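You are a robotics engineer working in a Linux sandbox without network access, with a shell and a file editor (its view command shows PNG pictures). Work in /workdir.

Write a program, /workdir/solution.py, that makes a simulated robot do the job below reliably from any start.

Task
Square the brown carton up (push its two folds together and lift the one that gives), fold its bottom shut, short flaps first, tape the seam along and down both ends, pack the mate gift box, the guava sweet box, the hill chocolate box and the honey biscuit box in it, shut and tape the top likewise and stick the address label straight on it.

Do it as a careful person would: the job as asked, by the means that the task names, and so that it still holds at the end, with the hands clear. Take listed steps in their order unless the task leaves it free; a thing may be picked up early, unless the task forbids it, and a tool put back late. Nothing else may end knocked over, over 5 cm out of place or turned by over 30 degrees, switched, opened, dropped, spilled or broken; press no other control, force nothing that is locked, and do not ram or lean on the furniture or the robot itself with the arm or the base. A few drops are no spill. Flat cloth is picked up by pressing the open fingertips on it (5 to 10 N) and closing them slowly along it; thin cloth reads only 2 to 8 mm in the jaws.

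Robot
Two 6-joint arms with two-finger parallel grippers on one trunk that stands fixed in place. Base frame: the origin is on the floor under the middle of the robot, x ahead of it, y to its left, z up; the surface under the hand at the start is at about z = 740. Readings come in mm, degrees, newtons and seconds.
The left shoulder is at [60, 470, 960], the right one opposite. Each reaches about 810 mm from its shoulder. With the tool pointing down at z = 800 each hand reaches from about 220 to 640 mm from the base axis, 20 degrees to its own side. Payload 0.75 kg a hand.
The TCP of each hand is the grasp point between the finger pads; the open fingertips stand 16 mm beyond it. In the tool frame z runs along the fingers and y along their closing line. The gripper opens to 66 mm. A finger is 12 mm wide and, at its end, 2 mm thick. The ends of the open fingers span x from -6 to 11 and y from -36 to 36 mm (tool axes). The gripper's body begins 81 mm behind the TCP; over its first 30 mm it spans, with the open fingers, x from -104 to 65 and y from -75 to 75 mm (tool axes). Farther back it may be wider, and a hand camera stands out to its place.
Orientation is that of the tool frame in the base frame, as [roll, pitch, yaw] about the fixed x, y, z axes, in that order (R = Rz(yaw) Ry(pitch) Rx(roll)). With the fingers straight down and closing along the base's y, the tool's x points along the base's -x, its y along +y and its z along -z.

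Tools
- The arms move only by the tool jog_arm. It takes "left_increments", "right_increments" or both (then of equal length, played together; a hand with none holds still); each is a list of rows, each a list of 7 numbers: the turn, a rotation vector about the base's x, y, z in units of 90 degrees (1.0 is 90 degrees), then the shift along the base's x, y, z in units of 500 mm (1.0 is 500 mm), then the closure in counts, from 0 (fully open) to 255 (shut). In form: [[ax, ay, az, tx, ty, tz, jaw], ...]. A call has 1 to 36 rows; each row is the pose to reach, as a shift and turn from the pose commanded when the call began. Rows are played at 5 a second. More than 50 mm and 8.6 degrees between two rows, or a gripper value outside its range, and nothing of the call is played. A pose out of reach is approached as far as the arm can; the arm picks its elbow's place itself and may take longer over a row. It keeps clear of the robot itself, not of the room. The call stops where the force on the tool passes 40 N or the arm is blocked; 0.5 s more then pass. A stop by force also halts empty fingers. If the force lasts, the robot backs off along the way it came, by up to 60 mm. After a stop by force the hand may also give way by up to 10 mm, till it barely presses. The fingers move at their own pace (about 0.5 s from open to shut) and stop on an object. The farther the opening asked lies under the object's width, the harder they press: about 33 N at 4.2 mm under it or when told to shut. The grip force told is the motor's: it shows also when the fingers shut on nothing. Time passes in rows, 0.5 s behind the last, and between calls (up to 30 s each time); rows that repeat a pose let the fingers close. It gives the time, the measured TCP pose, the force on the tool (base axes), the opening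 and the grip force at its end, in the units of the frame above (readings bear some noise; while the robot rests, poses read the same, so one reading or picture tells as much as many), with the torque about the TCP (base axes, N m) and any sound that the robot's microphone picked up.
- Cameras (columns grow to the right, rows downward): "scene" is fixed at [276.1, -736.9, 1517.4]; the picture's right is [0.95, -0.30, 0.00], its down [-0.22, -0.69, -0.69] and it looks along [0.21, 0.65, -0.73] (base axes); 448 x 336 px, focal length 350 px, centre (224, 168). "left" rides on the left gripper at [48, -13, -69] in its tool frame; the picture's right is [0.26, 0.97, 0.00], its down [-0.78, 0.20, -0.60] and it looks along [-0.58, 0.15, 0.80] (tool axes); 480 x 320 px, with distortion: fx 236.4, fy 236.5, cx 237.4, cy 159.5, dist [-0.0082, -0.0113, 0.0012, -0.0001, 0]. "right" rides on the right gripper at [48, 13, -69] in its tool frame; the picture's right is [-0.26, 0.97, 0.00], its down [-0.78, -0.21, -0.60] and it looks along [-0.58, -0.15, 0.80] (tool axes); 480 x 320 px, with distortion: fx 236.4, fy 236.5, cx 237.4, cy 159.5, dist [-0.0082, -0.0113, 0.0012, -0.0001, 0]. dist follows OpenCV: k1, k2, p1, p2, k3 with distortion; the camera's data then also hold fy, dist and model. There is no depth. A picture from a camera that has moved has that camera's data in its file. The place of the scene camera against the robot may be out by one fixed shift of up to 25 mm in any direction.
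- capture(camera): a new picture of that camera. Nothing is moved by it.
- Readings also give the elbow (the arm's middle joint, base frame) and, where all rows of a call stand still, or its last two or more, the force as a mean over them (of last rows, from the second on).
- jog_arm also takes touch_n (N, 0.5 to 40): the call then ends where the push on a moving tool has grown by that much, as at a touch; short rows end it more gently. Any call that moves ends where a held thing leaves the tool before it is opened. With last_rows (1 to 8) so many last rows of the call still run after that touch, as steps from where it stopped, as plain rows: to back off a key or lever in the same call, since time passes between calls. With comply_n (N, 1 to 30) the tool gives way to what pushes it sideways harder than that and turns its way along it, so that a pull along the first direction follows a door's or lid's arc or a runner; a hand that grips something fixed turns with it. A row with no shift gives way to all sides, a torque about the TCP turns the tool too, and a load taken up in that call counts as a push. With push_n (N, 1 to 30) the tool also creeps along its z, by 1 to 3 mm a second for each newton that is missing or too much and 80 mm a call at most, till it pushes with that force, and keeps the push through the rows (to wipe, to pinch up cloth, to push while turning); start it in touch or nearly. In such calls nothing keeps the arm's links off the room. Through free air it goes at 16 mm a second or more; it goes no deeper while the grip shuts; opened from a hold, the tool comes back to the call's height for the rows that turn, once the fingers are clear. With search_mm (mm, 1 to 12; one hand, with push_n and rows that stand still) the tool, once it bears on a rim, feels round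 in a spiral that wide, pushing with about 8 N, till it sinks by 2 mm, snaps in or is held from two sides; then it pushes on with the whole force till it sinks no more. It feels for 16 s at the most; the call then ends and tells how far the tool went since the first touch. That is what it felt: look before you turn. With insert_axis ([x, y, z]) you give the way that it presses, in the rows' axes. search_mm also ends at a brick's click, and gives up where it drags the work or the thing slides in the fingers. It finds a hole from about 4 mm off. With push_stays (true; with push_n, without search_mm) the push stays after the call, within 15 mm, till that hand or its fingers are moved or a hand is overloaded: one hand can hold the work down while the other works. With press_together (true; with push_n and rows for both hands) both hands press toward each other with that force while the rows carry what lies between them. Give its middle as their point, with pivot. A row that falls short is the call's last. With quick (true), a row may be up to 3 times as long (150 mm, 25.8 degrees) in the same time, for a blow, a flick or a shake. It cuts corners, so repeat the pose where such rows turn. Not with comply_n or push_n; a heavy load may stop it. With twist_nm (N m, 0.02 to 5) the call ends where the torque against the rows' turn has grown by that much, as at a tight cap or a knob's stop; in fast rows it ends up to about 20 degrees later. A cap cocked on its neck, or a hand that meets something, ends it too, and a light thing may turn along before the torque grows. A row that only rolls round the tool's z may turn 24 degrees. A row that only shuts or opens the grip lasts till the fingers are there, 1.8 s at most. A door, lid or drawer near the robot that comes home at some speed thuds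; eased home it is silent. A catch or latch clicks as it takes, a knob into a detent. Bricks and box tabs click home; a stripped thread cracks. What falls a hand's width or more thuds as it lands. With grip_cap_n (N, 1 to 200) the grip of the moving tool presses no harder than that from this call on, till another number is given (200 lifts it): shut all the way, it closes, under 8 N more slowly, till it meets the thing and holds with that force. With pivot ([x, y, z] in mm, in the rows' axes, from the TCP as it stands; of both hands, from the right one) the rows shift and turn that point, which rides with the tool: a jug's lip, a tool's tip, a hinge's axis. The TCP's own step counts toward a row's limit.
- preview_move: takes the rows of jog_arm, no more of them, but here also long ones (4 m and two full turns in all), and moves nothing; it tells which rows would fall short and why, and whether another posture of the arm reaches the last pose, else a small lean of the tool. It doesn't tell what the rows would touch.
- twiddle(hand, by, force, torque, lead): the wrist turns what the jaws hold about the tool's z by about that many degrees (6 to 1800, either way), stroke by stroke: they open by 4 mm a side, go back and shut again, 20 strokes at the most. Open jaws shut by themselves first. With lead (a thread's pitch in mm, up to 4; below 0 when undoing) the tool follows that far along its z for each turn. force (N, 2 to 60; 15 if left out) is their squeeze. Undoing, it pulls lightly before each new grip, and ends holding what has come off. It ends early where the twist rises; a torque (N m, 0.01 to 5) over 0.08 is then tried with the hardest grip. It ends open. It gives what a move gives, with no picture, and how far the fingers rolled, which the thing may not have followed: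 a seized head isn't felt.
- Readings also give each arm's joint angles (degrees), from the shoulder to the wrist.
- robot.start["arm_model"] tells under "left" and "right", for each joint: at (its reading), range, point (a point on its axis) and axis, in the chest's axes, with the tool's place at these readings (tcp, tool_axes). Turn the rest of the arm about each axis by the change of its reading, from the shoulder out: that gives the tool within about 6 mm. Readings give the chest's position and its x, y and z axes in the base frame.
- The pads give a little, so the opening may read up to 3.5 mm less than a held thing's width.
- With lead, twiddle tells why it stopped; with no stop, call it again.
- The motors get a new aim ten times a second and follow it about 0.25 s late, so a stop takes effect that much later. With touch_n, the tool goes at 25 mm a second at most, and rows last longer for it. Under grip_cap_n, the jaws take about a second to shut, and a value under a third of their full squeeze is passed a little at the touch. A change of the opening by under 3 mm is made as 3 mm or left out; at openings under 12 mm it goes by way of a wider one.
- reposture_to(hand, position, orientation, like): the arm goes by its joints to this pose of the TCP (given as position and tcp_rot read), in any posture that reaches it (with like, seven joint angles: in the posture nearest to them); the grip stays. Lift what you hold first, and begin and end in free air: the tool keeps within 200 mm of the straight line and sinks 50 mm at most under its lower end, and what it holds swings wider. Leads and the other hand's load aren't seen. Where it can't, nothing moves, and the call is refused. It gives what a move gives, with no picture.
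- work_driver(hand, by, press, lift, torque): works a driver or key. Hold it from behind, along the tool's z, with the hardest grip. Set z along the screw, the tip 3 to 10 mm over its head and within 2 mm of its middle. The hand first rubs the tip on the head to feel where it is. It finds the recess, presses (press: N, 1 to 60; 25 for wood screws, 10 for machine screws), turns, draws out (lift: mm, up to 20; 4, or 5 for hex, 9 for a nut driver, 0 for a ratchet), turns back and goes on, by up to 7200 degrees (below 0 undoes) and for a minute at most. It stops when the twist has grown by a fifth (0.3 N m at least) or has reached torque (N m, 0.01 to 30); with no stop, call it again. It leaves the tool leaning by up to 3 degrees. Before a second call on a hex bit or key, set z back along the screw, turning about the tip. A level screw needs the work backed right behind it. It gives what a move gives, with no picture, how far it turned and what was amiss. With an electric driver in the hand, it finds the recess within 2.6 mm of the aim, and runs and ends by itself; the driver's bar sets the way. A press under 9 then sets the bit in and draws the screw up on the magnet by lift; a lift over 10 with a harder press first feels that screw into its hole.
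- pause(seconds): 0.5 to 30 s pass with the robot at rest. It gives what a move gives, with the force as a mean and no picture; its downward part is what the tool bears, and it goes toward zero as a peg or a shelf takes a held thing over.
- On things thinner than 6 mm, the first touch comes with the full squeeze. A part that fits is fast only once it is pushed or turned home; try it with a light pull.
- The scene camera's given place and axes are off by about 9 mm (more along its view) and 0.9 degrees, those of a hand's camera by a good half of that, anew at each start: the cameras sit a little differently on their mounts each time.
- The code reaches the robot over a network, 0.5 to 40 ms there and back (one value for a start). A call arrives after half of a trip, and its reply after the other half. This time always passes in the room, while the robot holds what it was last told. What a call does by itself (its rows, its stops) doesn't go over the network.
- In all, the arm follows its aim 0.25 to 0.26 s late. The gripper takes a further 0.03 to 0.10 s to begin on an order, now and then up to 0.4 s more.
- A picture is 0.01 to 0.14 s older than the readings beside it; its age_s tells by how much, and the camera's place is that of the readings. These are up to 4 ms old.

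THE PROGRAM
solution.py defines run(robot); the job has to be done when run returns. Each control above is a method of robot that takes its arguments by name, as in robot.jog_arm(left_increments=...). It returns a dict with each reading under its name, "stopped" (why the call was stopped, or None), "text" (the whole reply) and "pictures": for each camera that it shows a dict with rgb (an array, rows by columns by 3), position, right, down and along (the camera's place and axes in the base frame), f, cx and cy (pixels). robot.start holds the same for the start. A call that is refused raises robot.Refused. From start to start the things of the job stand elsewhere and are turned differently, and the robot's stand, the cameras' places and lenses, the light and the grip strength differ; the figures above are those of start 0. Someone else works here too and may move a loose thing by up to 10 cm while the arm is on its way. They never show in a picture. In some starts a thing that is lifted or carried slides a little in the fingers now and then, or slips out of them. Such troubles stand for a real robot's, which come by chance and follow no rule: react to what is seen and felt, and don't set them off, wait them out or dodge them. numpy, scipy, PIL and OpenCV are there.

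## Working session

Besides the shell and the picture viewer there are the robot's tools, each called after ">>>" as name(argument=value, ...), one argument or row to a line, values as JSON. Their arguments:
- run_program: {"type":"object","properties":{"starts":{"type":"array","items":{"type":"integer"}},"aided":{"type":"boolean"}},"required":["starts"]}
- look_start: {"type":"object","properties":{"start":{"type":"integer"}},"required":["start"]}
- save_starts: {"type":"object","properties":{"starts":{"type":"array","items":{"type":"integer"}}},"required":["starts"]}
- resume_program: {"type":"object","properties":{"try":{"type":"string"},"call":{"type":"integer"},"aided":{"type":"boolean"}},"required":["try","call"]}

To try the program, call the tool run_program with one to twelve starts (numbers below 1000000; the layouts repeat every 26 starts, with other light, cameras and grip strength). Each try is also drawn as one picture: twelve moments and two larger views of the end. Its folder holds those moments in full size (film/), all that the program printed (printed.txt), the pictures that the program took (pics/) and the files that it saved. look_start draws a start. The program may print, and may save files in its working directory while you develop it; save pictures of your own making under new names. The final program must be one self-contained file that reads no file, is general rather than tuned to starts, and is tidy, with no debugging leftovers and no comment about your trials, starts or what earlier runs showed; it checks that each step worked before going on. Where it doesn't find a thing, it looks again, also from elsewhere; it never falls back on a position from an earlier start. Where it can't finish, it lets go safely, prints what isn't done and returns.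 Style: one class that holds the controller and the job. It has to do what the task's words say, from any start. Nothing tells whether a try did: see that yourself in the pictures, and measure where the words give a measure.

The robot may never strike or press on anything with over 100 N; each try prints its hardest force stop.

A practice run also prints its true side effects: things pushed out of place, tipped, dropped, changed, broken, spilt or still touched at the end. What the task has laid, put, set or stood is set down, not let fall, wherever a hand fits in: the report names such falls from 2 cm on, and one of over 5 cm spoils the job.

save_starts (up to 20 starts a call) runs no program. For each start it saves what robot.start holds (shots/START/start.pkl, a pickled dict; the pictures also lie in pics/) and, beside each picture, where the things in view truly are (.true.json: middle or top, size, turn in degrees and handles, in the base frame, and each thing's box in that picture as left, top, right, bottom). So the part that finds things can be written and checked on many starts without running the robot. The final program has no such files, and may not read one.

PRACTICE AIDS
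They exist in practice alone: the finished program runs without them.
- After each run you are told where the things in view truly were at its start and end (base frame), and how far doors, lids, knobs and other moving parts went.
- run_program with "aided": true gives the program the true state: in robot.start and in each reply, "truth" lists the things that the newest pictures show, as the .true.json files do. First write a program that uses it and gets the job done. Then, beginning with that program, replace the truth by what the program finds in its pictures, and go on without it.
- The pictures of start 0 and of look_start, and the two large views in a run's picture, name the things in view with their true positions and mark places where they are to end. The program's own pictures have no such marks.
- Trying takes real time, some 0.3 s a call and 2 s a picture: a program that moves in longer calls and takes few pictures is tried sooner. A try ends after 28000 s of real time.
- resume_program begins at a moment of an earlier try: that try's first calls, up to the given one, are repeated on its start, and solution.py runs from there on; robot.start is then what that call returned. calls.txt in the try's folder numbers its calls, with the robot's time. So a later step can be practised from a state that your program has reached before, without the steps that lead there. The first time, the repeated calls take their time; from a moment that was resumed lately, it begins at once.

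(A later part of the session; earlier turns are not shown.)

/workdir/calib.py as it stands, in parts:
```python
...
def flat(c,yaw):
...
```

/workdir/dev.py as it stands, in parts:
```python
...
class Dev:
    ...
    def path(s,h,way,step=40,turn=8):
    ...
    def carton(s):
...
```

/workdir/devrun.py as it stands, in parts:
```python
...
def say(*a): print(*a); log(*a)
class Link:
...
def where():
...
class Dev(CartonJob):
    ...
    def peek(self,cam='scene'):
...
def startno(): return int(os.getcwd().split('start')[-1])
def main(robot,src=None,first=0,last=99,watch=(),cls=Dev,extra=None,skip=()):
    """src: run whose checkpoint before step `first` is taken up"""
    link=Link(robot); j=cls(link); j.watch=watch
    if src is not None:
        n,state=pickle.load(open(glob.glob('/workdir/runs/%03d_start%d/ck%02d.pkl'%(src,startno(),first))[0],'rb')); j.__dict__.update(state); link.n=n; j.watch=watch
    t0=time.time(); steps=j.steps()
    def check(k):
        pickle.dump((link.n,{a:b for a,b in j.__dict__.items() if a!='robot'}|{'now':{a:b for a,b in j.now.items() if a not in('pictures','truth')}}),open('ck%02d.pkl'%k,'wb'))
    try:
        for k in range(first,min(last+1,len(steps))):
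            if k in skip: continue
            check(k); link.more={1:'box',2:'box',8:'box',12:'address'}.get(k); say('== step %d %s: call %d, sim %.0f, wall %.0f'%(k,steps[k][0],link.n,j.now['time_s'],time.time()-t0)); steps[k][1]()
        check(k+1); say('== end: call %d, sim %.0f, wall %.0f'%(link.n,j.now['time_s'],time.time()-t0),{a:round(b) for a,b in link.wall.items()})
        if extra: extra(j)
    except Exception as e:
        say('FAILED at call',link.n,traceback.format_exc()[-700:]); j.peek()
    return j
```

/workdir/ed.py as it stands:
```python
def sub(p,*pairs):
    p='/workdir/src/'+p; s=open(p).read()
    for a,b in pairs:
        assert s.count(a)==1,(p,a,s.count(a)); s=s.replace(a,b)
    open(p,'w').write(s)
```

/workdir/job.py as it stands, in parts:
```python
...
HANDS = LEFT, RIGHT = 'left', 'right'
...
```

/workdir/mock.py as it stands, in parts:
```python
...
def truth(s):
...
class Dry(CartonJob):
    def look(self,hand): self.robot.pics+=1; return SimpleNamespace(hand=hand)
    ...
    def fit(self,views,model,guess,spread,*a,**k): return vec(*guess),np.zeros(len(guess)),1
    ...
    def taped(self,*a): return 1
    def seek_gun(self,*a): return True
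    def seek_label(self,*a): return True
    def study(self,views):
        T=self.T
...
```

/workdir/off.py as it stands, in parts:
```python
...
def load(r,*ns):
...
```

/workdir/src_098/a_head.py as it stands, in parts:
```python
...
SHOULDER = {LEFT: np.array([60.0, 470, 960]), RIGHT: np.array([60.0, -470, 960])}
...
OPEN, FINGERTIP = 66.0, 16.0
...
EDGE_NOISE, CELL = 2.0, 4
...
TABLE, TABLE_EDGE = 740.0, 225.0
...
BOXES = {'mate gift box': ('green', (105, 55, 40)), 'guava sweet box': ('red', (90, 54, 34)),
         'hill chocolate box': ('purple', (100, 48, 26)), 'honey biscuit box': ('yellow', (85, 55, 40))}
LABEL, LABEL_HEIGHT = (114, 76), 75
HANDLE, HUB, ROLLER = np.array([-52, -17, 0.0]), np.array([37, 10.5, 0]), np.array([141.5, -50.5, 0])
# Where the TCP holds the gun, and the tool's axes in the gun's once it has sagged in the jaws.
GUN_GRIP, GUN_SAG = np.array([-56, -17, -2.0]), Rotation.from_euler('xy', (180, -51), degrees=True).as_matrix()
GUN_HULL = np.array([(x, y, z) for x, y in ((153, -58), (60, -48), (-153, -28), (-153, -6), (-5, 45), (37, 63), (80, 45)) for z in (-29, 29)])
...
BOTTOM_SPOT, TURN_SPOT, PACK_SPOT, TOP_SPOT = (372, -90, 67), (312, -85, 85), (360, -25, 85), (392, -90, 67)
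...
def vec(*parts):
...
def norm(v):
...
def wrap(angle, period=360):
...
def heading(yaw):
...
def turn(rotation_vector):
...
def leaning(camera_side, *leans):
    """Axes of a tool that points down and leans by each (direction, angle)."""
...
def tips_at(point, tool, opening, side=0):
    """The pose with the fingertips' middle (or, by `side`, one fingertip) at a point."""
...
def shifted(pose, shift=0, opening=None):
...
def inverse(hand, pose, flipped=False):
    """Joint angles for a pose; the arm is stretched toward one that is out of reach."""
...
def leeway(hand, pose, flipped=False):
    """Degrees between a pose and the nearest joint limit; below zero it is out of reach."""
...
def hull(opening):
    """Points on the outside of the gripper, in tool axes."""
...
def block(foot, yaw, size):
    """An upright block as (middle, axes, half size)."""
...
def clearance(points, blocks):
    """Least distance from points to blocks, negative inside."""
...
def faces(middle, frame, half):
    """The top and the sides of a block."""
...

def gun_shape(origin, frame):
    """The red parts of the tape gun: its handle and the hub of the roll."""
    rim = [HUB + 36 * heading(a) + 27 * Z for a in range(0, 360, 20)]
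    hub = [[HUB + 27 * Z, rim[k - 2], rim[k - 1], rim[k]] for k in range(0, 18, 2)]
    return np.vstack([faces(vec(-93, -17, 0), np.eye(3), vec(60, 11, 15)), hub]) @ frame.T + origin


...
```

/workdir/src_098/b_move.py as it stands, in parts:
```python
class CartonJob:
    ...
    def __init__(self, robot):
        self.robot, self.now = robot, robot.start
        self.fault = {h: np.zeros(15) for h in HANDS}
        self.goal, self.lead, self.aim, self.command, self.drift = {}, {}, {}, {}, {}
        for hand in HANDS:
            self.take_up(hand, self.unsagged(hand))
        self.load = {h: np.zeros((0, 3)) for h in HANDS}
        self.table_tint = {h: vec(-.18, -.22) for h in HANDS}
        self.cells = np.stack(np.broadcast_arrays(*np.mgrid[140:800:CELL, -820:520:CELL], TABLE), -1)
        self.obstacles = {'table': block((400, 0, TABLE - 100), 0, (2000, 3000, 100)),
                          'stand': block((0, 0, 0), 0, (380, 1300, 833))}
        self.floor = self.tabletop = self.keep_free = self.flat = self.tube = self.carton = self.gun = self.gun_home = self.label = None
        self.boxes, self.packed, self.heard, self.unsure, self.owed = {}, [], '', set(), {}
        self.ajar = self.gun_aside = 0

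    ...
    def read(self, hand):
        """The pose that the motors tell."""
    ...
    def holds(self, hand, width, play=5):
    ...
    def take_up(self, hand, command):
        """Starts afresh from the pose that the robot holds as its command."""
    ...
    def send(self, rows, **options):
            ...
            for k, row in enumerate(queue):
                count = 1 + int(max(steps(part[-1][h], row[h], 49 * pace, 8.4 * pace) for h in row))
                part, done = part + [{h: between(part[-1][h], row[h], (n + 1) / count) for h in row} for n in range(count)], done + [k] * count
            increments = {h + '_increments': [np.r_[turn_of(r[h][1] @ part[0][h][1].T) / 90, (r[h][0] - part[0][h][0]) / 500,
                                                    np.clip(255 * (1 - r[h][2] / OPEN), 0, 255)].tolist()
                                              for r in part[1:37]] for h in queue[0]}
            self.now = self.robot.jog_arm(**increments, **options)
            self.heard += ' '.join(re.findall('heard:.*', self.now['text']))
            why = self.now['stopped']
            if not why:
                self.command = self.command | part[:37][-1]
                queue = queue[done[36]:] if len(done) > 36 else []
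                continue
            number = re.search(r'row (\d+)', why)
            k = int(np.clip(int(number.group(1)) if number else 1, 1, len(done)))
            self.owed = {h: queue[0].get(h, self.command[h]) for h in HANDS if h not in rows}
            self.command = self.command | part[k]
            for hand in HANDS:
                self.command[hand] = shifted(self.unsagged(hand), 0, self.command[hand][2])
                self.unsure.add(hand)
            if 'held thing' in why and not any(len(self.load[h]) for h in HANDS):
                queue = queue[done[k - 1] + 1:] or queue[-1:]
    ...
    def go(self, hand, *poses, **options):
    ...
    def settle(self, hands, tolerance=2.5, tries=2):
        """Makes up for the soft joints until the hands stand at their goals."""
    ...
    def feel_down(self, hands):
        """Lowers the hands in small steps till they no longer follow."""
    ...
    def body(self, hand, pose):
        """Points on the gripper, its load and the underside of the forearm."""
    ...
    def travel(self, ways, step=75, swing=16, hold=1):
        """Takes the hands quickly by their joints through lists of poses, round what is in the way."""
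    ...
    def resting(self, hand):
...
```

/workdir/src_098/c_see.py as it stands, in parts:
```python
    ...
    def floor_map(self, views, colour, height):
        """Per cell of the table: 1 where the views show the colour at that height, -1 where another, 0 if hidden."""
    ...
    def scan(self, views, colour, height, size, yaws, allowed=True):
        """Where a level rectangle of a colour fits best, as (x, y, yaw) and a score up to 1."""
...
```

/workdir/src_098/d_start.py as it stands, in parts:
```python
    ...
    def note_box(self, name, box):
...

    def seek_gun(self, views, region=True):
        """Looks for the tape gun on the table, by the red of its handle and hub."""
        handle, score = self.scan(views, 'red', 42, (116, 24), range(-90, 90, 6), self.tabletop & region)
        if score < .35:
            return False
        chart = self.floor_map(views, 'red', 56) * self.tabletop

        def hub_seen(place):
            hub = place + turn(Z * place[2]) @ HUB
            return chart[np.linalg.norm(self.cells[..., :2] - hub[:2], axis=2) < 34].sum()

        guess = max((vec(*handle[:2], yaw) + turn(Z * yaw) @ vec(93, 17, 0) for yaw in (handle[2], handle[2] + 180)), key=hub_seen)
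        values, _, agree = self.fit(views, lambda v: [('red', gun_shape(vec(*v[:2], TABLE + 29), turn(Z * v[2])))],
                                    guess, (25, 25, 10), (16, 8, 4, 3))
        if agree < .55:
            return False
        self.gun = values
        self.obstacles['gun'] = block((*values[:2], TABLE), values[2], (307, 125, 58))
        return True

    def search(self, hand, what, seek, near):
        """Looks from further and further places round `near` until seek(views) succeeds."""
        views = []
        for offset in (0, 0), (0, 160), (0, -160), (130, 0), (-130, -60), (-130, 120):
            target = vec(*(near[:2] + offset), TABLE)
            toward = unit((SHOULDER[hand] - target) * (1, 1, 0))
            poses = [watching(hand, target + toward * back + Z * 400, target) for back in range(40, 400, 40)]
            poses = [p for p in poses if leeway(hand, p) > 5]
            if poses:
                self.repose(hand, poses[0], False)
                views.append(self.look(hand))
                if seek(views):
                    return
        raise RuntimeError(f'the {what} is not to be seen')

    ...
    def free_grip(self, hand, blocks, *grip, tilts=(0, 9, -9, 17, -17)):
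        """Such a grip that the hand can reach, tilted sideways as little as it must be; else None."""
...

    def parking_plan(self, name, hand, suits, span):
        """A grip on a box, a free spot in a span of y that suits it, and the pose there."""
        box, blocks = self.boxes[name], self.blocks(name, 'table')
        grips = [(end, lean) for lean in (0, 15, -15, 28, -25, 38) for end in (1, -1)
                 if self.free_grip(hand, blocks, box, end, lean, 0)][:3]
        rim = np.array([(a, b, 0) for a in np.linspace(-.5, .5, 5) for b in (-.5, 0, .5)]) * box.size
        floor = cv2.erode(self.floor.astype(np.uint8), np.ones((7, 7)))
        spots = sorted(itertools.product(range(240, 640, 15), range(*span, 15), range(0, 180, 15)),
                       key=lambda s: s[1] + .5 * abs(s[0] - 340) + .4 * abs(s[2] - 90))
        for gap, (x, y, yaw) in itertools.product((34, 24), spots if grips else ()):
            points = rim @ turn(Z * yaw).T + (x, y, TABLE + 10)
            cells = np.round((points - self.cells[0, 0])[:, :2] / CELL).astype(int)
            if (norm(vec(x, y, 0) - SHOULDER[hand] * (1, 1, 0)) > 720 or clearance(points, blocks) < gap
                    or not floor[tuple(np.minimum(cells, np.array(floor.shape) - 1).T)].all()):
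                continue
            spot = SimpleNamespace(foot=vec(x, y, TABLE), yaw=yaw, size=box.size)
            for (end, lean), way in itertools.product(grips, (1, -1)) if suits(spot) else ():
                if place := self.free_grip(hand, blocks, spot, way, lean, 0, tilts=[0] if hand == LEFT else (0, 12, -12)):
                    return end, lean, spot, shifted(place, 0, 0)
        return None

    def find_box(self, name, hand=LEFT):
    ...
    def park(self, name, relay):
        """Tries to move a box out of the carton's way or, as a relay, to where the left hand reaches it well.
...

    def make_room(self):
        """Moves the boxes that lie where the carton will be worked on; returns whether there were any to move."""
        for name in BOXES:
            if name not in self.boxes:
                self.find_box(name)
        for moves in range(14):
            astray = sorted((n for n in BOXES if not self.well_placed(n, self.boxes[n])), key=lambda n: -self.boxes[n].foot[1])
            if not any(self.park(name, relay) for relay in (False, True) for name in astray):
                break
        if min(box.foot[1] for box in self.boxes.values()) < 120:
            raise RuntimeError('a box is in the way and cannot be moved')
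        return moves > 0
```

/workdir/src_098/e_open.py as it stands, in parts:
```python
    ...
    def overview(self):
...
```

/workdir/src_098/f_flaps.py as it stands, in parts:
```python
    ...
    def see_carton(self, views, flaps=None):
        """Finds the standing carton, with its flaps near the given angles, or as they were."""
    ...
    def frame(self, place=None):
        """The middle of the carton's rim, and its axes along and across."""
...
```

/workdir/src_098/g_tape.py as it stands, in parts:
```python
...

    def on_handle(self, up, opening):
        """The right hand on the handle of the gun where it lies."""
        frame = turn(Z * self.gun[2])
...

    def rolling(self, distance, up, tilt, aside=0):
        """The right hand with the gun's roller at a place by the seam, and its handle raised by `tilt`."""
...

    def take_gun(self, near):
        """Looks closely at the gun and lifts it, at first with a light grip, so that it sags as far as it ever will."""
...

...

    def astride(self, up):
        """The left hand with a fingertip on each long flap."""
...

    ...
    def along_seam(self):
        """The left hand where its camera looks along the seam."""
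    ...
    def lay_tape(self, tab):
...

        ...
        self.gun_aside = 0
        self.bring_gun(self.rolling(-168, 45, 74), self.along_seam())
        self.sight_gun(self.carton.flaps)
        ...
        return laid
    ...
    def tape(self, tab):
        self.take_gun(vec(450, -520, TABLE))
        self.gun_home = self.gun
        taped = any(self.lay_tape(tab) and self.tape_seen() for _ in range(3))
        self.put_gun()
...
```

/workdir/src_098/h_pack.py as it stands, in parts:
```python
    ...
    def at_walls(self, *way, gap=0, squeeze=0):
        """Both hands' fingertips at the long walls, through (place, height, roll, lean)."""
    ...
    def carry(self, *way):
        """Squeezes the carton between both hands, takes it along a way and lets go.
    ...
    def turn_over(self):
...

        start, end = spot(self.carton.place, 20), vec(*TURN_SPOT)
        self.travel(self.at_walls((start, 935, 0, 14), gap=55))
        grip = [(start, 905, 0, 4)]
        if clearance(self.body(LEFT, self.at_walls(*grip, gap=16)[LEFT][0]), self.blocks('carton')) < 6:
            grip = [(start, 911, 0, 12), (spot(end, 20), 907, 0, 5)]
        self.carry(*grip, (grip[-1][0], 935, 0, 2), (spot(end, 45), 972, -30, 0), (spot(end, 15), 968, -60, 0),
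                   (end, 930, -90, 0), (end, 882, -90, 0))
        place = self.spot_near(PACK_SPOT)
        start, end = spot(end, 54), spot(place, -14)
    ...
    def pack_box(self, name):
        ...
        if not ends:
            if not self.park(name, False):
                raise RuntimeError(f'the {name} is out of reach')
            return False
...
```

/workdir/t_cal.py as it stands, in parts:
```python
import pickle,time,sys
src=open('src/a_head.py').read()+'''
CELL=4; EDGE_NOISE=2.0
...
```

```bash
cd /workdir; cat > /tmp/e1.py <<'E'
from ed import sub
sub('b_move.py',
("""            why = self.now['stopped']
            if not why:
                self.command = self.command | part[:37][-1]
                queue = queue[done[36]:] if len(done) > 36 else []
                continue
""","""            short = re.search(r'out of reach.*?row (\\d+).*short by ([\\d.]+) mm', self.now['text'])
            why = self.now['stopped'] or short and float(short.group(2)) > 14 and short.group(0)
            if not why:
                k = int(short.group(1)) if short else 36
                self.command = self.command | part[:k + 1][-1]
                self.unsure.update(rows if short else ())
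                queue = queue[done[k]:] if len(done) > k else []
                continue
"""),
("block((0, 0, 0), 0, (380, 1300, 833))","block((0, 0, 0), 0, (376, 1230, 833))"),
("self.carton = self.gun = self.gun_home = self.label = None\n","self.carton = self.gun_home = self.label = None\n        self.gun = vec(450, -520, 0, 0)  # x, y, yaw, and 1 if its hub is up, -1 if down, 0 if it has yet to be found\n"),
)
sub('a_head.py',
('''def gun_shape(origin, frame):
    """The red parts of the tape gun: its handle and the hub of the roll."""
    rim = [HUB + 36 * heading(a) + 27 * Z for a in range(0, 360, 20)]
    hub = [[HUB + 27 * Z, rim[k - 2], rim[k - 1], rim[k]] for k in range(0, 18, 2)]
    return np.vstack([faces(vec(-93, -17, 0), np.eye(3), vec(60, 11, 15)), hub]) @ frame.T + origin
''','''def on_gun(points, x, y, yaw, side):
    """Where points of the gun are when it lies on the table."""
    return points * vec(1, side, side) @ turn(Z * yaw).T + (x, y, TABLE + 29)


def gun_shape(x, y, yaw, side):
    """The red parts of the tape gun: its handle and the hub of the roll, which a plate covers on one side."""
    if side < 0:
        return on_gun(faces(vec(-101, -17, 0), np.eye(3), vec(52, 11, 15)), x, y, yaw, side)
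    rim = [HUB + 36 * heading(a) + 27 * Z for a in range(0, 360, 20)]
    hub = [[HUB + 27 * Z, rim[k - 2], rim[k - 1], rim[k]] for k in range(0, 18, 2)]
    return on_gun(np.vstack([faces(vec(-93, -17, 0), np.eye(3), vec(60, 11, 15)), hub]), x, y, yaw, side)
'''),
("HANDLE, HUB, ROLLER = np.array([-52, -17, 0.0]), np.array([37, 10.5, 0]), np.array([141.5, -50.5, 0])",
 "HANDLE, BUTT, HUB, ROLLER = np.array([(-52, -17, 0), (-106, -17, 0), (37, 10.5, 0), (141.5, -50.5, 0)])"),
)
import re
s=open('src/d_start.py').read()
a=s.index('    def seek_gun('); b=s.index('    def search(')
s=s[:a]+'''    def seek_gun(self, views, region):
        """Looks for the tape gun on the table by its red handle; the roll tells which way round it lies."""
        handle, score = self.scan(views, 'red', 42, (116, 24), range(-90, 90, 6), self.tabletop & region)
        if score < .35:
            return False
        roll = np.maximum(self.floor_map(views, 'red', 56), self.floor_map(views, 'orange', 52)).clip(0) * self.tabletop

        def roll_seen(place):
            return roll[np.linalg.norm(self.cells[..., :2] - on_gun(HUB, *place)[:2], axis=2) < 52].sum() * CELL ** 2

        guess = max(((*on_gun(vec(93, 17, 0), *handle[:2], yaw, side)[:2], yaw, side)
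                     for yaw in (handle[2], handle[2] + 180) for side in (1, -1)), key=roll_seen)
        values, _, agree = self.fit(views, lambda v: [('red', gun_shape(*v, guess[3]))], guess[:3], (25, 25, 10), (16, 8, 4, 3))
        if agree < .55 or roll_seen(guess) < 700:
            return False
        self.note_gun(vec(*values, guess[3]))
        return True

    def note_gun(self, place):
        self.gun, self.obstacles['gun'] = place, block((*place[:2], TABLE), place[2], (307, 125, 58))

'''+s[b:]
open('src/d_start.py','w').write(s)
sub('d_start.py',
('''    def parking_plan(self, name, hand, suits, span):
        """A grip on a box, a free spot in a span of y that suits it, and the pose there."""
        box, blocks = self.boxes[name], self.blocks(name, 'table')
        grips = [(end, lean) for lean in (0, 15, -15, 28, -25, 38) for end in (1, -1)
                 if self.free_grip(hand, blocks, box, end, lean, 0)][:3]
        rim = np.array([(a, b, 0) for a in np.linspace(-.5, .5, 5) for b in (-.5, 0, .5)]) * box.size
        floor = cv2.erode(self.floor.astype(np.uint8), np.ones((7, 7)))
        spots = sorted(itertools.product(range(240, 640, 15), range(*span, 15), range(0, 180, 15)),
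                       key=lambda s: s[1] + .5 * abs(s[0] - 340) + .4 * abs(s[2] - 90))
        for gap, (x, y, yaw) in itertools.product((34, 24), spots if grips else ()):
            points = rim @ turn(Z * yaw).T + (x, y, TABLE + 10)
            cells = np.round((points - self.cells[0, 0])[:, :2] / CELL).astype(int)
            if (norm(vec(x, y, 0) - SHOULDER[hand] * (1, 1, 0)) > 720 or clearance(points, blocks) < gap
                    or not floor[tuple(np.minimum(cells, np.array(floor.shape) - 1).T)].all()):
                continue
            spot = SimpleNamespace(foot=vec(x, y, TABLE), yaw=yaw, size=box.size)
            for (end, lean), way in itertools.product(grips, (1, -1)) if suits(spot) else ():
''','''    def box_grips(self, hand, blocks, box):
        return [(end, lean) for lean in (0, 15, -15, 28, -25, 38) for end in (1, -1) if self.free_grip(hand, blocks, box, end, lean, 0)]

    def room_round(self, box, blocks, floor):
        """The least gap between a box and the blocks; below zero also if it is not wholly on the given cells."""
        points = box.foot + 10 * Z + BOX_POINTS * box.size @ turn(Z * box.yaw).T
        cells = np.round((points - self.cells[0, 0])[:, :2] / CELL).astype(int)
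        return clearance(points, blocks) if floor[tuple(np.clip(cells, 0, np.array(floor.shape) - 1).T)].all() else -1

    def parking_plan(self, name, hand, suits, span):
        """A grip on a box, a free spot in a span of y that suits it, and the pose there."""
        box, blocks = self.boxes[name], self.blocks(name, 'table')
        grips = self.box_grips(hand, blocks, box)[:3]
        floor = cv2.erode(self.floor.astype(np.uint8), np.ones((7, 7)))
        spots = sorted(itertools.product(range(240, 640, 15), range(*span, 15), range(0, 180, 15)),
                       key=lambda s: s[1] + .5 * abs(s[0] - 340) + .4 * abs(s[2] - 90))
        for gap, (x, y, yaw) in itertools.product((34, 24), spots if grips else ()):
            spot = SimpleNamespace(foot=vec(x, y, TABLE), yaw=yaw, size=box.size)
            if norm((spot.foot - SHOULDER[hand])[:2]) > 720 or self.room_round(spot, blocks, floor) < gap:
                continue
            for (end, lean), way in itertools.product(grips, (1, -1)) if suits(spot) else ():
'''),
('''    def make_room(self):
''','''    def drag_box(self, name):
        """Draws a box that the jaws cannot get round into the open, with a fingertip on its top.

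        Returns False if there is no need or no way to."""
        box, blocks = self.boxes[name], self.blocks(name, 'table')

        def spot(way, distance):
            return SimpleNamespace(foot=box.foot + way * distance, yaw=box.yaw, size=box.size)

        def on_box(way, side, distance, up):
            tool = leaning(side * np.cross(Z, way), (way, 15))
            return tips_at(spot(way, distance).foot + (box.size[2] + up) * Z, tool, OPEN, np.sign(tool[:, 1] @ -way))

        def room(way, side, distance):
            poses = [on_box(way, side, *place) for place in itertools.product((0, distance / 2, distance), (0, 60))]
            if (min(min(leeway(LEFT, p), clearance(self.body(LEFT, p), blocks)) for p in poses) < 4
                    or min(self.room_round(spot(way, d), blocks, self.tabletop) for d in range(20, distance, 15)) < 2):
                return 0
            end = spot(way, distance - 15)
            return bool(self.box_grips(LEFT, blocks, end)) * self.room_round(end, blocks, self.tabletop) / (distance + 50)

        if self.box_grips(LEFT, blocks, box):
            return False
        way, side, distance = max(itertools.product(map(heading, range(0, 360, 20)), (1, -1), (55, 85, 120)), key=lambda plan: room(*plan))
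        if room(way, side, distance) <= 0:
            return False
        self.travel({LEFT: [on_box(way, side, 0, 60)]})
        self.go(LEFT, on_box(way, side, 0, 8), step=20, hold=1)
        self.feel_down([LEFT])
        press = self.pose(LEFT)[0][2] - on_box(way, side, 0, 7)[0][2]
        self.go(LEFT, on_box(way, side, 0, press), on_box(way, side, distance + 8, press), step=12, hold=1)
        self.go(LEFT, on_box(way, side, distance, 60))
        self.note_box(name, spot(way, distance))
        self.find_box(name)
        return True

    def make_room(self):
'''),
("""            if not any(self.park(name, relay) for relay in (False, True) for name in astray):
""","""            if not (any(self.park(name, relay) for relay in (False, True) for name in astray) or any(map(self.drag_box, astray))):
"""))
sub('a_head.py',("LABEL, LABEL_HEIGHT =","BOX_POINTS = np.array([(a, b, 0) for a in np.linspace(-.5, .5, 5) for b in (-.5, 0, .5)])\nLABEL, LABEL_HEIGHT ="))
sub('h_pack.py',
("            if not self.park(name, False):\n","            if not (self.park(name, False) or self.drag_box(name)):\n"),
("""        start, end = spot(self.carton.place, 20), vec(*TURN_SPOT)
        self.travel(self.at_walls((start, 935, 0, 14), gap=55))
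        grip = [(start, 905, 0, 4)]
        if clearance(self.body(LEFT, self.at_walls(*grip, gap=16)[LEFT][0]), self.blocks('carton')) < 6:
            grip = [(start, 911, 0, 12), (spot(end, 20), 907, 0, 5)]
        self.carry(*grip, (grip[-1][0], 935, 0, 2), (spot(end, 45), 972, -30, 0), (spot(end, 15), 968, -60, 0),
                   (end, 930, -90, 0), (end, 882, -90, 0))
""","""        start, end = self.carton.place, vec(*TURN_SPOT)
        in_the_way = clearance(self.body(LEFT, self.at_walls((spot(start, 20), 905, 0, 4), gap=55)[LEFT][0]), self.blocks('carton', *BOXES)) < 15
        self.travel(self.at_walls((spot(start, -50 if in_the_way else 20), 935, 0, 14), gap=55))
        if in_the_way:
            self.carry((spot(start, -50), 906, 0, 6), (spot(end, -50), 907, 0, 6))
            start = end
        self.carry((spot(start, 20), 905, 0, 4), (spot(start, 20), 935, 0, 2), (spot(end, 45), 972, -30, 0),
                   (spot(end, 15), 968, -60, 0), (end, 930, -90, 0), (end, 882, -90, 0))
"""))
s=open('src/g_tape.py').read()
a=s.index('    def on_handle('); b=s.index('    def rolling(')
s=s[:a]+'''    def on_handle(self, place, up, opening):
        """The right hand on the handle of the gun that lies at a place, as it holds it to tape."""
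        return on_gun(HANDLE, *place) + up * Z, turn(Z * place[2]) @ turn(Y * -36) @ turn(X * 180), opening

    def on_butt(self, place, end, up, opening, ahead=0, lean=0):
        """The right hand from above on the end of the handle, with its camera toward the gun's nose or (-1) away."""
        way = heading(place[2])
        return on_gun(BUTT, *place) + up * Z + ahead * way, leaning(end * way, (-way, lean)), opening

'''+s[b:]
a=s.index('    def take_gun('); b=s.index('    def astride(')
s=s[:a]+'''    def gun_margin(self, place):
        """Above zero if the hand can take the gun at a place as it must, and its wrist stays bent the usual way."""
        poses = [self.on_handle(place, up, 56) for up in (0, 42, 95, 170)]
        q = np.array([inverse(RIGHT, p) for p in poses])
        return min(10 * place[3] - 1, q[:, 3].min(), q[:, 4].min() - 8, 152 - q[:, 5].max(), min(leeway(RIGHT, p) for p in poses) - 8,
                   clearance(self.body(RIGHT, poses[0]), self.blocks('table', 'gun')) / 2)

    def gun_spot(self):
        """The place nearest to the gun's own where the hand takes it well."""
        changes = sorted(itertools.product(range(-40, 101, 10), range(-60, 61, 10), range(-30, 61, 5)), key=lambda c: norm(vec(*c) * (1, 1, 2)))
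        spots = (vec(*(self.gun_home[:3] + change), 1) for change in changes)
        return next((spot for spot in spots if self.gun_margin(spot) > 5), self.gun_home)

    def see_gun(self, closely):
        """Finds the gun; returns whether it lies as it was thought to."""
        before = self.gun
        if closely:
            self.travel({RIGHT: [self.on_handle(before, 140, OPEN)]})
        if not (closely and self.seek_gun([self.look(RIGHT)], np.linalg.norm(self.cells[..., :2] - before[:2], axis=2) < 240)):
            self.search(RIGHT, 'tape gun', lambda views: self.seek_gun(views, self.cells[..., 1] < 0), before)
        return norm(self.gun[:2] - before[:2]) < 25 and abs(wrap(self.gun[2] - before[2])) < 12 and self.gun[3] == before[3]

    def move_gun(self, spot):
        """Slides the gun to a spot; from afar, or from its wrong side, it is lifted till it hangs and laid down there."""
        place, hang = self.gun, self.gun[3] < 0 or norm(self.gun[:2] - spot[:2]) > 130

        def way(end):
            if not hang:
                return [self.on_butt(place + wrap(spot - place) * k, end, 3, 0) for k in np.linspace(0, 1, 6)]
            laying = (290, 150, 0), (275, 150, 35), (238, 150, 35), (195, 30, 35), (168, 0, 30), (80, 0, 12), (0, 0, 0)
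            return [self.on_butt(place, end, 290, 0)] + [self.on_butt(spot, end * place[3], up, 0, *rest) for up, *rest in laying]

        end = max((1, -1), key=lambda e: min(min(leeway(RIGHT, p), clearance(self.body(RIGHT, p), self.blocks('table', 'gun')))
                                             for p in [self.on_butt(place, e, 0, OPEN)] + way(e)) + e)
        self.travel({RIGHT: [self.on_butt(place, end, 70, OPEN)]})
        self.go(RIGHT, self.on_butt(place, end, 0, OPEN), step=15)
        self.settle([RIGHT], tries=1)
        self.grip([RIGHT], 0, grip_cap_n=14 if hang else 200)
        poses = way(end)
        if self.holds(RIGHT, 23, 3):
            del self.obstacles['gun']
            self.load[RIGHT] = vec(0, 0, 260) + BOX_POINTS * 90 if hang else np.zeros((1, 3))
            if hang and self.has_gun(self.go(RIGHT, poses.pop(0), step=15, hold=3)):
                self.grip([RIGHT], 0, grip_cap_n=200)
                self.has_gun(self.travel({RIGHT: [poses.pop(0)]}, step=30, swing=8))
            if self.has_gun():
                self.go(RIGHT, *poses, step=10, swing=4, hold=1)
            self.load[RIGHT] = np.zeros((0, 3))
            self.note_gun(spot)
        self.grip([RIGHT], OPEN, grip_cap_n=200)
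        self.go(RIGHT, shifted(self.goal[RIGHT], 80 * Z))

    def lift_gun(self):
        """Lifts the gun, at first with a light grip, so that it sags as far as it ever will."""
        def pose(up, opening):
            return self.on_handle(self.gun, up, opening)

        self.go(RIGHT, pose(42, 56))
        self.settle([RIGHT])
        self.go(RIGHT, pose(0, 56), step=15)
        self.settle([RIGHT], tries=1)
        self.grip([RIGHT], 0, grip_cap_n=20)
        lifted = self.holds(RIGHT, 23, 3) and not self.go(RIGHT, *(pose(up, 0) for up in (10, 22, 36, 52, 70, 95, 120, 145, 170)))
        self.grip([RIGHT], 0, grip_cap_n=200)
        if lifted and self.holds(RIGHT, 23, 3):
            self.load[RIGHT] = (GUN_HULL - GUN_GRIP) @ GUN_SAG
            del self.obstacles['gun']
        elif self.holds(RIGHT, 23, 3):
            self.go(RIGHT, pose(0, 0), pose(0, 56), pose(60, 56), step=15)
        else:
            self.go(RIGHT, shifted(self.goal[RIGHT], 0, 56), pose(170, 56))
        return self.has_gun()

    def take_gun(self):
        for _ in range(12):
            handy = self.gun_margin(self.gun) > 0
            if not self.see_gun(handy):
                continue
            if self.gun_home is None:
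                self.gun_home = self.gun
            if not handy:
                self.move_gun(self.gun_spot())
            elif self.lift_gun():
                return
        raise RuntimeError('the tape gun is not to be gripped')

    def has_gun(self, stop=None):
        if stop == 'slip' or not self.holds(RIGHT, 25, 8):
            self.load[RIGHT] = np.zeros((0, 3))
        return len(self.load[RIGHT]) > 0

    def bring_gun(self, pose, left):
        """Carries the gun to pose(), and the left hand to left(); if it has slipped out, it is picked up again."""
        for _ in range(4):
            if not self.has_gun():
                self.gun = vec(*(self.pose(RIGHT)[0] + self.pose(RIGHT)[1] @ GUN_SAG.T @ -GUN_GRIP)[:2], 0, 0)
                self.go(RIGHT, shifted(self.goal[RIGHT], 50 * Z, OPEN))
                self.see_carton(self.overview())
                self.take_gun()
            if self.has_gun(self.travel({RIGHT: [pose()], LEFT: [left()]}, step=36, swing=9)):
                return
        raise RuntimeError('the tape gun keeps slipping out')

    def put_gun(self):
        spot = self.gun_spot()
        for _ in range(3):
            self.bring_gun(lambda: self.on_handle(spot, 130, 0), lambda: self.resting(LEFT))
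            if self.has_gun(self.go(RIGHT, self.on_handle(spot, 75, 0))):
                break
        self.go(RIGHT, self.on_handle(spot, 0, 0), step=12, hold=1)
        self.load[RIGHT] = np.zeros((0, 3))
        self.grip([RIGHT], 56)
        self.go(RIGHT, self.on_handle(spot, 110, 56), step=28)
        self.note_gun(spot)
        if norm((spot - self.gun_home) * (1, 1, 1.6, 0)) > 32:
            self.move_gun(self.gun_home)

'''+s[b:]
open('src/g_tape.py','w').write(s)
sub('g_tape.py',
("self.bring_gun(self.rolling(-168, 45, 74), self.along_seam())","self.bring_gun(lambda: self.rolling(-168, 45, 74), self.along_seam)"),
("""        self.take_gun(vec(450, -520, TABLE))
        self.gun_home = self.gun
""","""        self.gun_home = None
        self.take_gun()
"""))
E
PYTHONPATH=. python3 /tmp/e1.py && sh build.sh && sed -n 80,120p mock.py; cat mall.sh
```

```text
        else: c=T['brown carton back wall']; self.flat=vec(*(vec(*c['centre'])-292*heading(-90))[:2],-90)
        for n,(col,size) in BOXES.items():
            t=T.get(n,dict(centre=(400,290,0),yaw=0)); self.note_box(n,SimpleNamespace(foot=vec(*t['centre'][:2],TABLE),yaw=t['yaw'],size=size))
        t=T['address label']; self.label=vec(*t['centre'][:2],t['yaw']+90)
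        self.note_label()
        t=T.get('red tape gun',dict(centre=(460,self.flat[1]-540,0),yaw=15)); self.gun=vec(*t['centre'][:2],t['yaw']); self.obstacles['gun']=block((*self.gun[:2],TABLE),self.gun[2],(307,125,58))
        x,y=self.cells[...,0],self.cells[...,1]; self.tabletop=(x>215)&(x<760)&(y<480); self.keep_free=self.body(LEFT,self.at_folds(*self.flat_spot(-90))[LEFT]); self.floor=self.tabletop&((self.cells-vec(*self.flat[:2],TABLE))@heading(self.flat[2])<0)
if __name__=='__main__':
  for n in map(int,sys.argv[1:]):
    r=Rob(n); j=Dry(r); r.j=j; j.T=truth(n); print('start',n); out=[]
    try:
        for k_,(name,step) in enumerate(j.steps()):
            if os.environ.get("SKIP") and 7<=k_<12: continue
            t,c=r.t,time.process_time(); step(); name=='make room' and print('   ',[(*b.foot[:2].astype(int).tolist(),int(b.yaw),j.well_placed(k,b)) for k,b in j.boxes.items()]); name[:6]=='square' and print('    flat',j.flat,round(j.flat_cost(*j.flat))); out.append('%s %.0f+%.0f'%(name.split()[0]+name.split()[-1][:3],r.t-t,time.process_time()-c))
    except Exception as e: print('  FAILED',name,repr(e),where() or traceback.format_exc()[-400:] if not isinstance(e,RuntimeError) else '')
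    print('   t %.0f calls %d pics %d'%(r.t,r.calls,r.pics),'; '.join(out))
cd /workdir; seq 0 25 | xargs -P 2 -I{} sh -c 'python3 mock.py {} > /tmp/m{}.txt'
```

```bash
cd /workdir; cat > /tmp/e2.py <<'E'
from ed import sub
sub('g_tape.py',("clearance(self.body(RIGHT, poses[0]), self.blocks('table', 'gun')) / 2)","clearance(hull(56) @ poses[0][1].T + poses[0][0], self.blocks('table', 'gun')) / 2)"))
s=open('mock.py').read()
s=s.replace("""t=T.get('red tape gun',dict(centre=(460,self.flat[1]-540,0),yaw=15)); self.gun=vec(*t['centre'][:2],t['yaw']); self.obstacles['gun']=block((*self.gun[:2],TABLE),self.gun[2],(307,125,58))""",
"""self.note_gun(vec(*dict([(1, [392, -624, -9]), (2, [474, -637, -12]), (3, [447, -707, 32]), (4, [422, -609, -13]), (6, [394, -659, 10]), (7, [466, -662, 2]), (8, [515, -660, 8]), (9, [410, -544, 28]), (11, [446, -559, 10]), (12, [548, -438, 2]), (13, [458, -452, 37]), (16, [344, -527, 3]), (17, [392, -657, 10]), (18, [390, -607, 11]), (19, [467, -594, 26]), (22, [440, -551, 19]), (25, [498, -631, -8]),(5,[340,-480,-10]),(10,[560,-420,-14]),(14,[360,-560,-13])]).get(self.n,(460,self.flat[1]-540,15)),1))""")
s=s.replace("j.T=truth(n);","j.T=truth(n); j.n=n;")
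s=s.replace("    def seek_gun(self,*a): return True\n","    def seek_gun(self,*a): return True\n    def move_gun(self,spot): print('   move gun',self.gun,spot); super().move_gun(spot)\n")
open('mock.py','w').write(s)
s=open('devrun.py').read()
s=s.replace("link.n=n; j.watch=watch\n","link.n=n; j.watch=watch\n        if len(j.gun)==3: j.gun=np.r_[j.gun,1]; j.obstacles['stand']=block((0,0,0),0,(376,1230,833))\n")
open('devrun.py','w').write(s)
E
PYTHONPATH=. python3 /tmp/e2.py; sh build.sh; sh mall.sh; for k in $(seq 0 25); do grep -v "^    \[\|flat \[" /tmp/m$k.txt | cut -c1-190 | sed -E 's/ findthi.*//' ; done | head -120
```

```text
start 0
   t 460 calls 245 pics 51
start 1
   move gun [ 392. -624.   -9.    1.] [ 392. -634.    1.    1.]
   t 472 calls 253 pics 52
start 2
   t 466 calls 245 pics 51
start 3
   t 477 calls 261 pics 55
start 4
   move gun [ 422. -609.  -13.    1.] [ 432. -619.   -8.    1.]
   t 485 calls 261 pics 53
start 5
   move gun [ 340. -480.  -10.    1.] [ 380. -520.   30.    1.]
   tape:1600>take_gun:1449>move_gun:1403 right reach 0 [ 231. -478.  767.] [  -3.    5.  158.    1.   17. -174.]
   tape:1600>take_gun:1449>move_gun:1405 right reach 0 [ 231. -478.  767.] [  -3.    5.  158.    1.   17. -174.]
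   tape:1600>take_gun:1449>move_gun:1414 right reach -5 [ 240. -488.  771.] [  -6.    4.  157.    1.   18. -179.]
   tape:1600>take_gun:1449>move_gun:1414 right jump -295 [  -6.    4.  157.    1.   18. -179.] [ -8.   5. 156.   1.  19. 177.]
   move gun [ 380. -520.   30.    1.] [ 340. -480.  -10.    1.]
   move gun [ 340. -480.  -10.    1.] [ 380. -520.   30.    1.]
   move gun [ 380. -520.   30.    1.] [ 340. -480.  -10.    1.]
   t 510 calls 277 pics 56
start 6
   square_up:1194>pinch_folds:1122 left label -4 [373. -75. 763.]
   square_up:1194>pinch_folds:1123>feel_down:460 left label 0 [373. -75. 759.]
   turn_over:1649>carry:1625 right reach -2 [ 306. -177.  850.] [  22.   34.  139.  114.   80. -175.]
   fold_long_flaps:1340>trap_short_flaps:1330 hands -4 left part [ -4.  78. -74.] right part [ -22.   78. -105.] left at [299. -70. 858.]
   t 451 calls 239 pics 49
start 7
   make_room:1007>park:956>take_box:915 left label -2 [472.   5. 775.]
   stick_label:1737>take_label:1717 left label 0 [519. 106. 828.]
   t 468 calls 251 pics 51
start 8
   make_room:1007>park:958 left table 0 [330. 164. 766.]
   make_room:1007>park:959>put_box:937 left table 0 [330. 164. 766.]
   square_up:1193>place_flat:1103>make_room:1007>park:958 left table -1 [285. 164. 766.]
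   square_up:1193>place_flat:1103>make_room:1007>park:959>put_box:937 left table -1 [285. 164. 766.]
   stick_label:1737>take_label:1715 left label 0 [556. -60. 833.]
   t 508 calls 278 pics 58
start 9
   square_up:1194>pinch_folds:1123>feel_down:460 right gun -2 [ 360. -415.  757.]
   stick_label:1737>take_label:1717 left label -1 [496. 132. 827.]
   t 465 calls 249 pics 51
start 10
   square_up:1194>pinch_folds:1129 right gun -2 [ 380. -371.  779.]
   square_up:1195>raise_fold:1150>swing_wall:1145 right gun -3 [ 381. -374.  778.]
   move gun [ 560. -420.  -14.    1.] [ 560. -450.   16.    1.]
   move gun [ 560. -450.   16.    1.] [ 560. -420.  -14.    1.]
   move gun [ 560. -420.  -14.    1.] [ 560. -450.   16.    1.]
   move gun [ 560. -450.   16.    1.] [ 560. -420.  -14.    1.]
   t 514 calls 281 pics 54
start 11
   stick_label:1737>take_label:1717 left label 0 [540. 157. 828.]
   t 455 calls 242 pics 50
start 12
   square_up:1195>raise_fold:1150>swing_wall:1145 right gun -1 [ 367. -313.  775.]
   move gun [ 548. -438.    2.    1.] [ 548. -438.   17.    1.]
   t 450 calls 236 pics 50
start 13
   t 437 calls 228 pics 49
start 14
   move gun [ 360. -560.  -13.    1.] [ 360. -600.   12.    1.]
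   move gun [ 360. -600.   12.    1.] [ 360. -560.  -13.    1.]
   move gun [ 360. -560.  -13.    1.] [ 360. -600.   12.    1.]
   move gun [ 360. -600.   12.    1.] [ 360. -560.  -13.    1.]
   t 496 calls 270 pics 53
start 15
   t 454 calls 239 pics 49
start 16
   square_up:1194>pinch_folds:1123>feel_down:460 right gun -2 [ 361. -393.  757.]
   move gun [ 344. -527.    3.    1.] [ 364. -557.   23.    1.]
   move gun [ 364. -557.   23.    1.] [ 344. -527.    3.    1.]
   turn_over:1642>carry:1622 right stand 0 [ 270. -204.  927.]
   turn_over:1642>carry:1622 left feeder -4 [374.  40. 915.]
   turn_over:1642>carry:1623 left feeder 0 [370.  33. 915.]
   move gun [ 344. -527.    3.    1.] [ 364. -557.   23.    1.]
   move gun [ 364. -557.   23.    1.] [ 344. -527.    3.    1.]
   stick_label:1737>take_label:1717 left label -2 [440. 208. 824.]
   t 489 calls 265 pics 52
start 17
   square_up:1194>pinch_folds:1122 left label -2 [373. -75. 764.]
   square_up:1194>pinch_folds:1123>feel_down:460 left label -2 [373. -75. 760.]
   turn_over:1649>carry:1625 right reach -1 [ 307. -176.  850.] [  22.   35.  138.  113.   80. -175.]
   t 449 calls 239 pics 49
start 18
   make_room:1007>park:957>travel:519 left label -4 [446. 134. 850.]
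   square_up:1194>pinch_folds:1123>feel_down:460 right gun -2 [ 361. -474.  757.]
   turn_over:1649>carry:1625 right reach -1 [ 308. -176.  849.] [  22.   35.  138.  114.   80. -175.]
   stick_label:1737>take_label:1717 left label -1 [489. 107. 827.]
   t 468 calls 249 pics 51
start 19
   make_room:1007>park:958 left table 0 [269. 195. 772.]
   make_room:1007>park:959>put_box:937 left table 0 [269. 195. 772.]
   t 460 calls 246 pics 51
start 20
   t 452 calls 238 pics 50
start 21
   t 461 calls 245 pics 51
start 22
   turn_over:1649>carry:1625 right reach -2 [ 307. -177.  848.] [  22.   35.  138.  114.   80. -175.]
   t 466 calls 250 pics 51
start 23
   t 465 calls 244 pics 51
start 24
   t 452 calls 237 pics 50
start 25
   stick_label:1737>take_label:1717 left label -2 [481. 162. 826.]
   t 482 calls 260 pics 52
```

```bash
cd /workdir; cat > /tmp/e3.py <<'E'
from ed import sub
sub('h_pack.py',
("""        start, end = self.carton.place, vec(*TURN_SPOT)
        in_the_way = clearance(self.body(LEFT, self.at_walls((spot(start, 20), 905, 0, 4), gap=55)[LEFT][0]), self.blocks('carton', *BOXES)) < 15
        self.travel(self.at_walls((spot(start, -50 if in_the_way else 20), 935, 0, 14), gap=55))
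        if in_the_way:
            self.carry((spot(start, -50), 906, 0, 6), (spot(end, -50), 907, 0, 6))
            start = end
        self.carry((spot(start, 20), 905, 0, 4), (spot(start, 20), 935, 0, 2), (spot(end, 45), 972, -30, 0),
""","""        start, end = self.carton.place, vec(*TURN_SPOT)
        turned = spot(vec(*start[:2], end[2]), -20)
        self.travel(self.at_walls((spot(start, -20), 945, 0, 30), gap=45))
        self.carry((spot(start, -20), 908, 0, 30), (turned, 908, 0, 30), (turned, 905, 0, 4), (spot(end, -20), 905, 0, 4))
        self.carry((spot(end, 20), 905, 0, 4), (spot(end, 20), 935, 0, 2), (spot(end, 45), 972, -30, 0),
"""))
E
PYTHONPATH=. python3 /tmp/e3.py; sh build.sh; for k in 16 7 6 9; do python3 mock.py $k | grep "start\|turn_over\|FAIL" & done; wait
```

```text
start 6
   turn_over:1647>carry:1625 right reach -2 [ 306. -177.  850.] [  22.   34.  139.  114.   80. -175.]
start 9
start 7
start 16
```

```bash
cd /workdir; cat >> devrun.py <<'E'
def middle(robot,src,step,n,cls=Dev,watch=()):
    """state of checkpoint `step`, but the arms as they are now"""
    link=Link(robot,n); j=cls(link)
    state=pickle.load(open(glob.glob('/workdir/runs/%03d_start%d/ck%02d.pkl'%(src,startno(),step))[0],'rb'))[1]
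    j.__dict__.update({k:v for k,v in state.items() if k not in('now','goal','lead','aim','command','drift','owed','unsure','load')}); j.watch=watch
    if len(j.gun)==3: j.gun=np.r_[j.gun,1]; j.obstacles['stand']=block((0,0,0),0,(376,1230,833))
    for h in HANDS: j.take_up(h,j.command[h])
    j.unsure=set(HANDS)
    return j
def guarded(j,f):
    try: f(); say('== done: call',j.robot.n)
    except Exception: say('FAILED at call',j.robot.n,traceback.format_exc()[-700:]); j.peek()
E
cat > solution.py <<'E'
import sys; sys.path.insert(0,'/workdir'); from devrun import *
class D(Dev):
    def go(s,hand,*poses,**k):
        if 'move_gun' in where() and len(poses)>3:
            for p in poses: r=super().go(hand,p,**(k|dict(hold=0)))
            return r
        return super().go(hand,*poses,**k)
def run(robot):
    j=middle(robot,98,6,159,D,('move_gun',)); j.robot.more='gun'; j.gun_home=j.gun; j.carton.flaps[:]=90; j.obstacles.pop('gun')
    guarded(j,j.put_gun)
E
```

```text
(no output)
```

>>> resume_program(
  try="098_start6",
  call=159,
  aided=true,
)

```text
start 6: the program ran to its end; ended at 309 s after 55 calls; force stops 0; side effects: none; picture: runs/099_start6/film.png
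truly, at the start (base frame, mm): brown carton middle [370.0, -215.0, 742.0], turned -90.0 degrees; mate gift box middle [280.0, -25.0, 760.0], turned 0.0 degrees; brown carton inside top [325.0, -215.0, 828.0], turned -90.0 degrees; guava sweet box middle [307.0, 71.0, 757.0], turned -127.0 degrees; hill chocolate box middle [415.0, -25.0, 753.0], turned 0.0 degrees; honey biscuit box middle [456.0, 152.0, 760.0], turned 101.0 degrees; address label middle [540.0, 30.0, 815.0], turned -90.0 degrees; brown carton back wall middle [370.0, -385.0, 752.0], turned to 178.0 degrees (shut 90.0, open 0.0); brown carton back top flap middle [464.0, -385.0, 752.0], turned to 0.0 degrees (shut 90.0, open 0.0); brown carton right wall middle [370.0, -420.0, 745.0], turned to 2.0 degrees (shut 90.0, open 0.0); brown carton right top flap middle [460.0, -420.0, 745.0], turned to -0.0 degrees (shut 90.0, open 0.0); brown carton front top flap middle [464.0, -215.0, 742.0], turned to 0.0 degrees (shut 90.0, open 0.0); brown carton left wall middle [370.0, -180.0, 749.0], turned to 2.0 degrees (shut 90.0, open 0.0); brown carton back bottom flap middle [276.0, -385.0, 752.0], turned to 0.0 degrees (shut 90.0, open 0.0); brown carton left top flap middle [460.0, -180.0, 749.0], turned to 0.0 degrees (shut 90.0, open 0.0); brown carton right bottom flap middle [280.0, -420.0, 745.0], turned to -0.0 degrees (shut 90.0, open 0.0)
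truly, at the end (base frame, mm): brown carton middle [408.0, -15.0, 876.0], turned 155.0 degrees; brown carton inside top [372.0, -94.0, 921.0], turned 155.0 degrees; guava sweet box middle [348.0, 162.0, 757.0], turned -90.0 degrees; hill chocolate box middle [544.0, 179.0, 753.0], turned 105.0 degrees; honey biscuit box middle [456.0, 152.0, 760.0], turned 101.0 degrees; address label middle [540.0, 30.0, 815.0], turned -90.0 degrees; red tape gun middle [396.0, -656.0, 769.0], turned 10.0 degrees; brown carton front bottom flap middle [390.0, -54.0, 927.0], turned to 90.2 degrees (shut 90.0, open 0.0); brown carton right bottom flap middle [297.0, -61.0, 923.0], turned to 90.0 degrees (shut 90.0, open 0.0); brown carton right wall middle [259.0, -42.0, 876.0], turned to 87.7 degrees (shut 90.0, open 0.0); brown carton back bottom flap middle [348.0, -131.0, 927.0], turned to 90.2 degrees (shut 90.0, open 0.0); brown carton left bottom flap middle [441.0, -124.0, 923.0], turned to 90.0 degrees (shut 90.0, open 0.0); brown carton front top flap middle [408.0, -15.0, 783.0], turned to 0.3 degrees (shut 90.0, open 0.0); brown carton right top flap middle [259.0, -42.0, 787.0], turned to -0.0 degrees (shut 90.0, open 0.0); brown carton back wall middle [330.0, -170.0, 876.0], turned to 92.3 degrees (shut 90.0, open 0.0); brown carton left wall middle [480.0, -144.0, 876.0], turned to 87.7 degrees (shut 90.0, open 0.0)
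truly, parts that move: brown carton back wall turns from 90 (shut) to 0 (open) degrees: 178 at the start, 45 to 178 on the way, 92.3 at the end; brown carton back top flap turns from 90 (shut) to 0 (open) degrees: 0 at the start, -2.5 to 8.3 on the way, 1.8 at the end; brown carton right wall turns from 90 (shut) to 0 (open) degrees: 2 at the start, 2 to 135 on the way, 87.7 at the end; brown carton right top flap turns from 90 (shut) to 0 (open) degrees: -0 at the start, -0 to -0 on the way, -0 at the end; brown carton front top flap turns from 90 (shut) to 0 (open) degrees: 0 at the start, -0.8 to 1.7 on the way, 0.3 at the end; brown carton left wall turns from 90 (shut) to 0 (open) degrees: 2 at the start, 2 to 135 on the way, 87.7 at the end; brown carton back bottom flap turns from 90 (shut) to 0 (open) degrees: 0 at the start, -4.6 to 90.2 on the way, 90.2 at the end; brown carton left top flap turns from 90 (shut) to 0 (open) degrees: 0 at the start, 0 to 1.2 on the way, 1.2 at the end
== done: call 214
```

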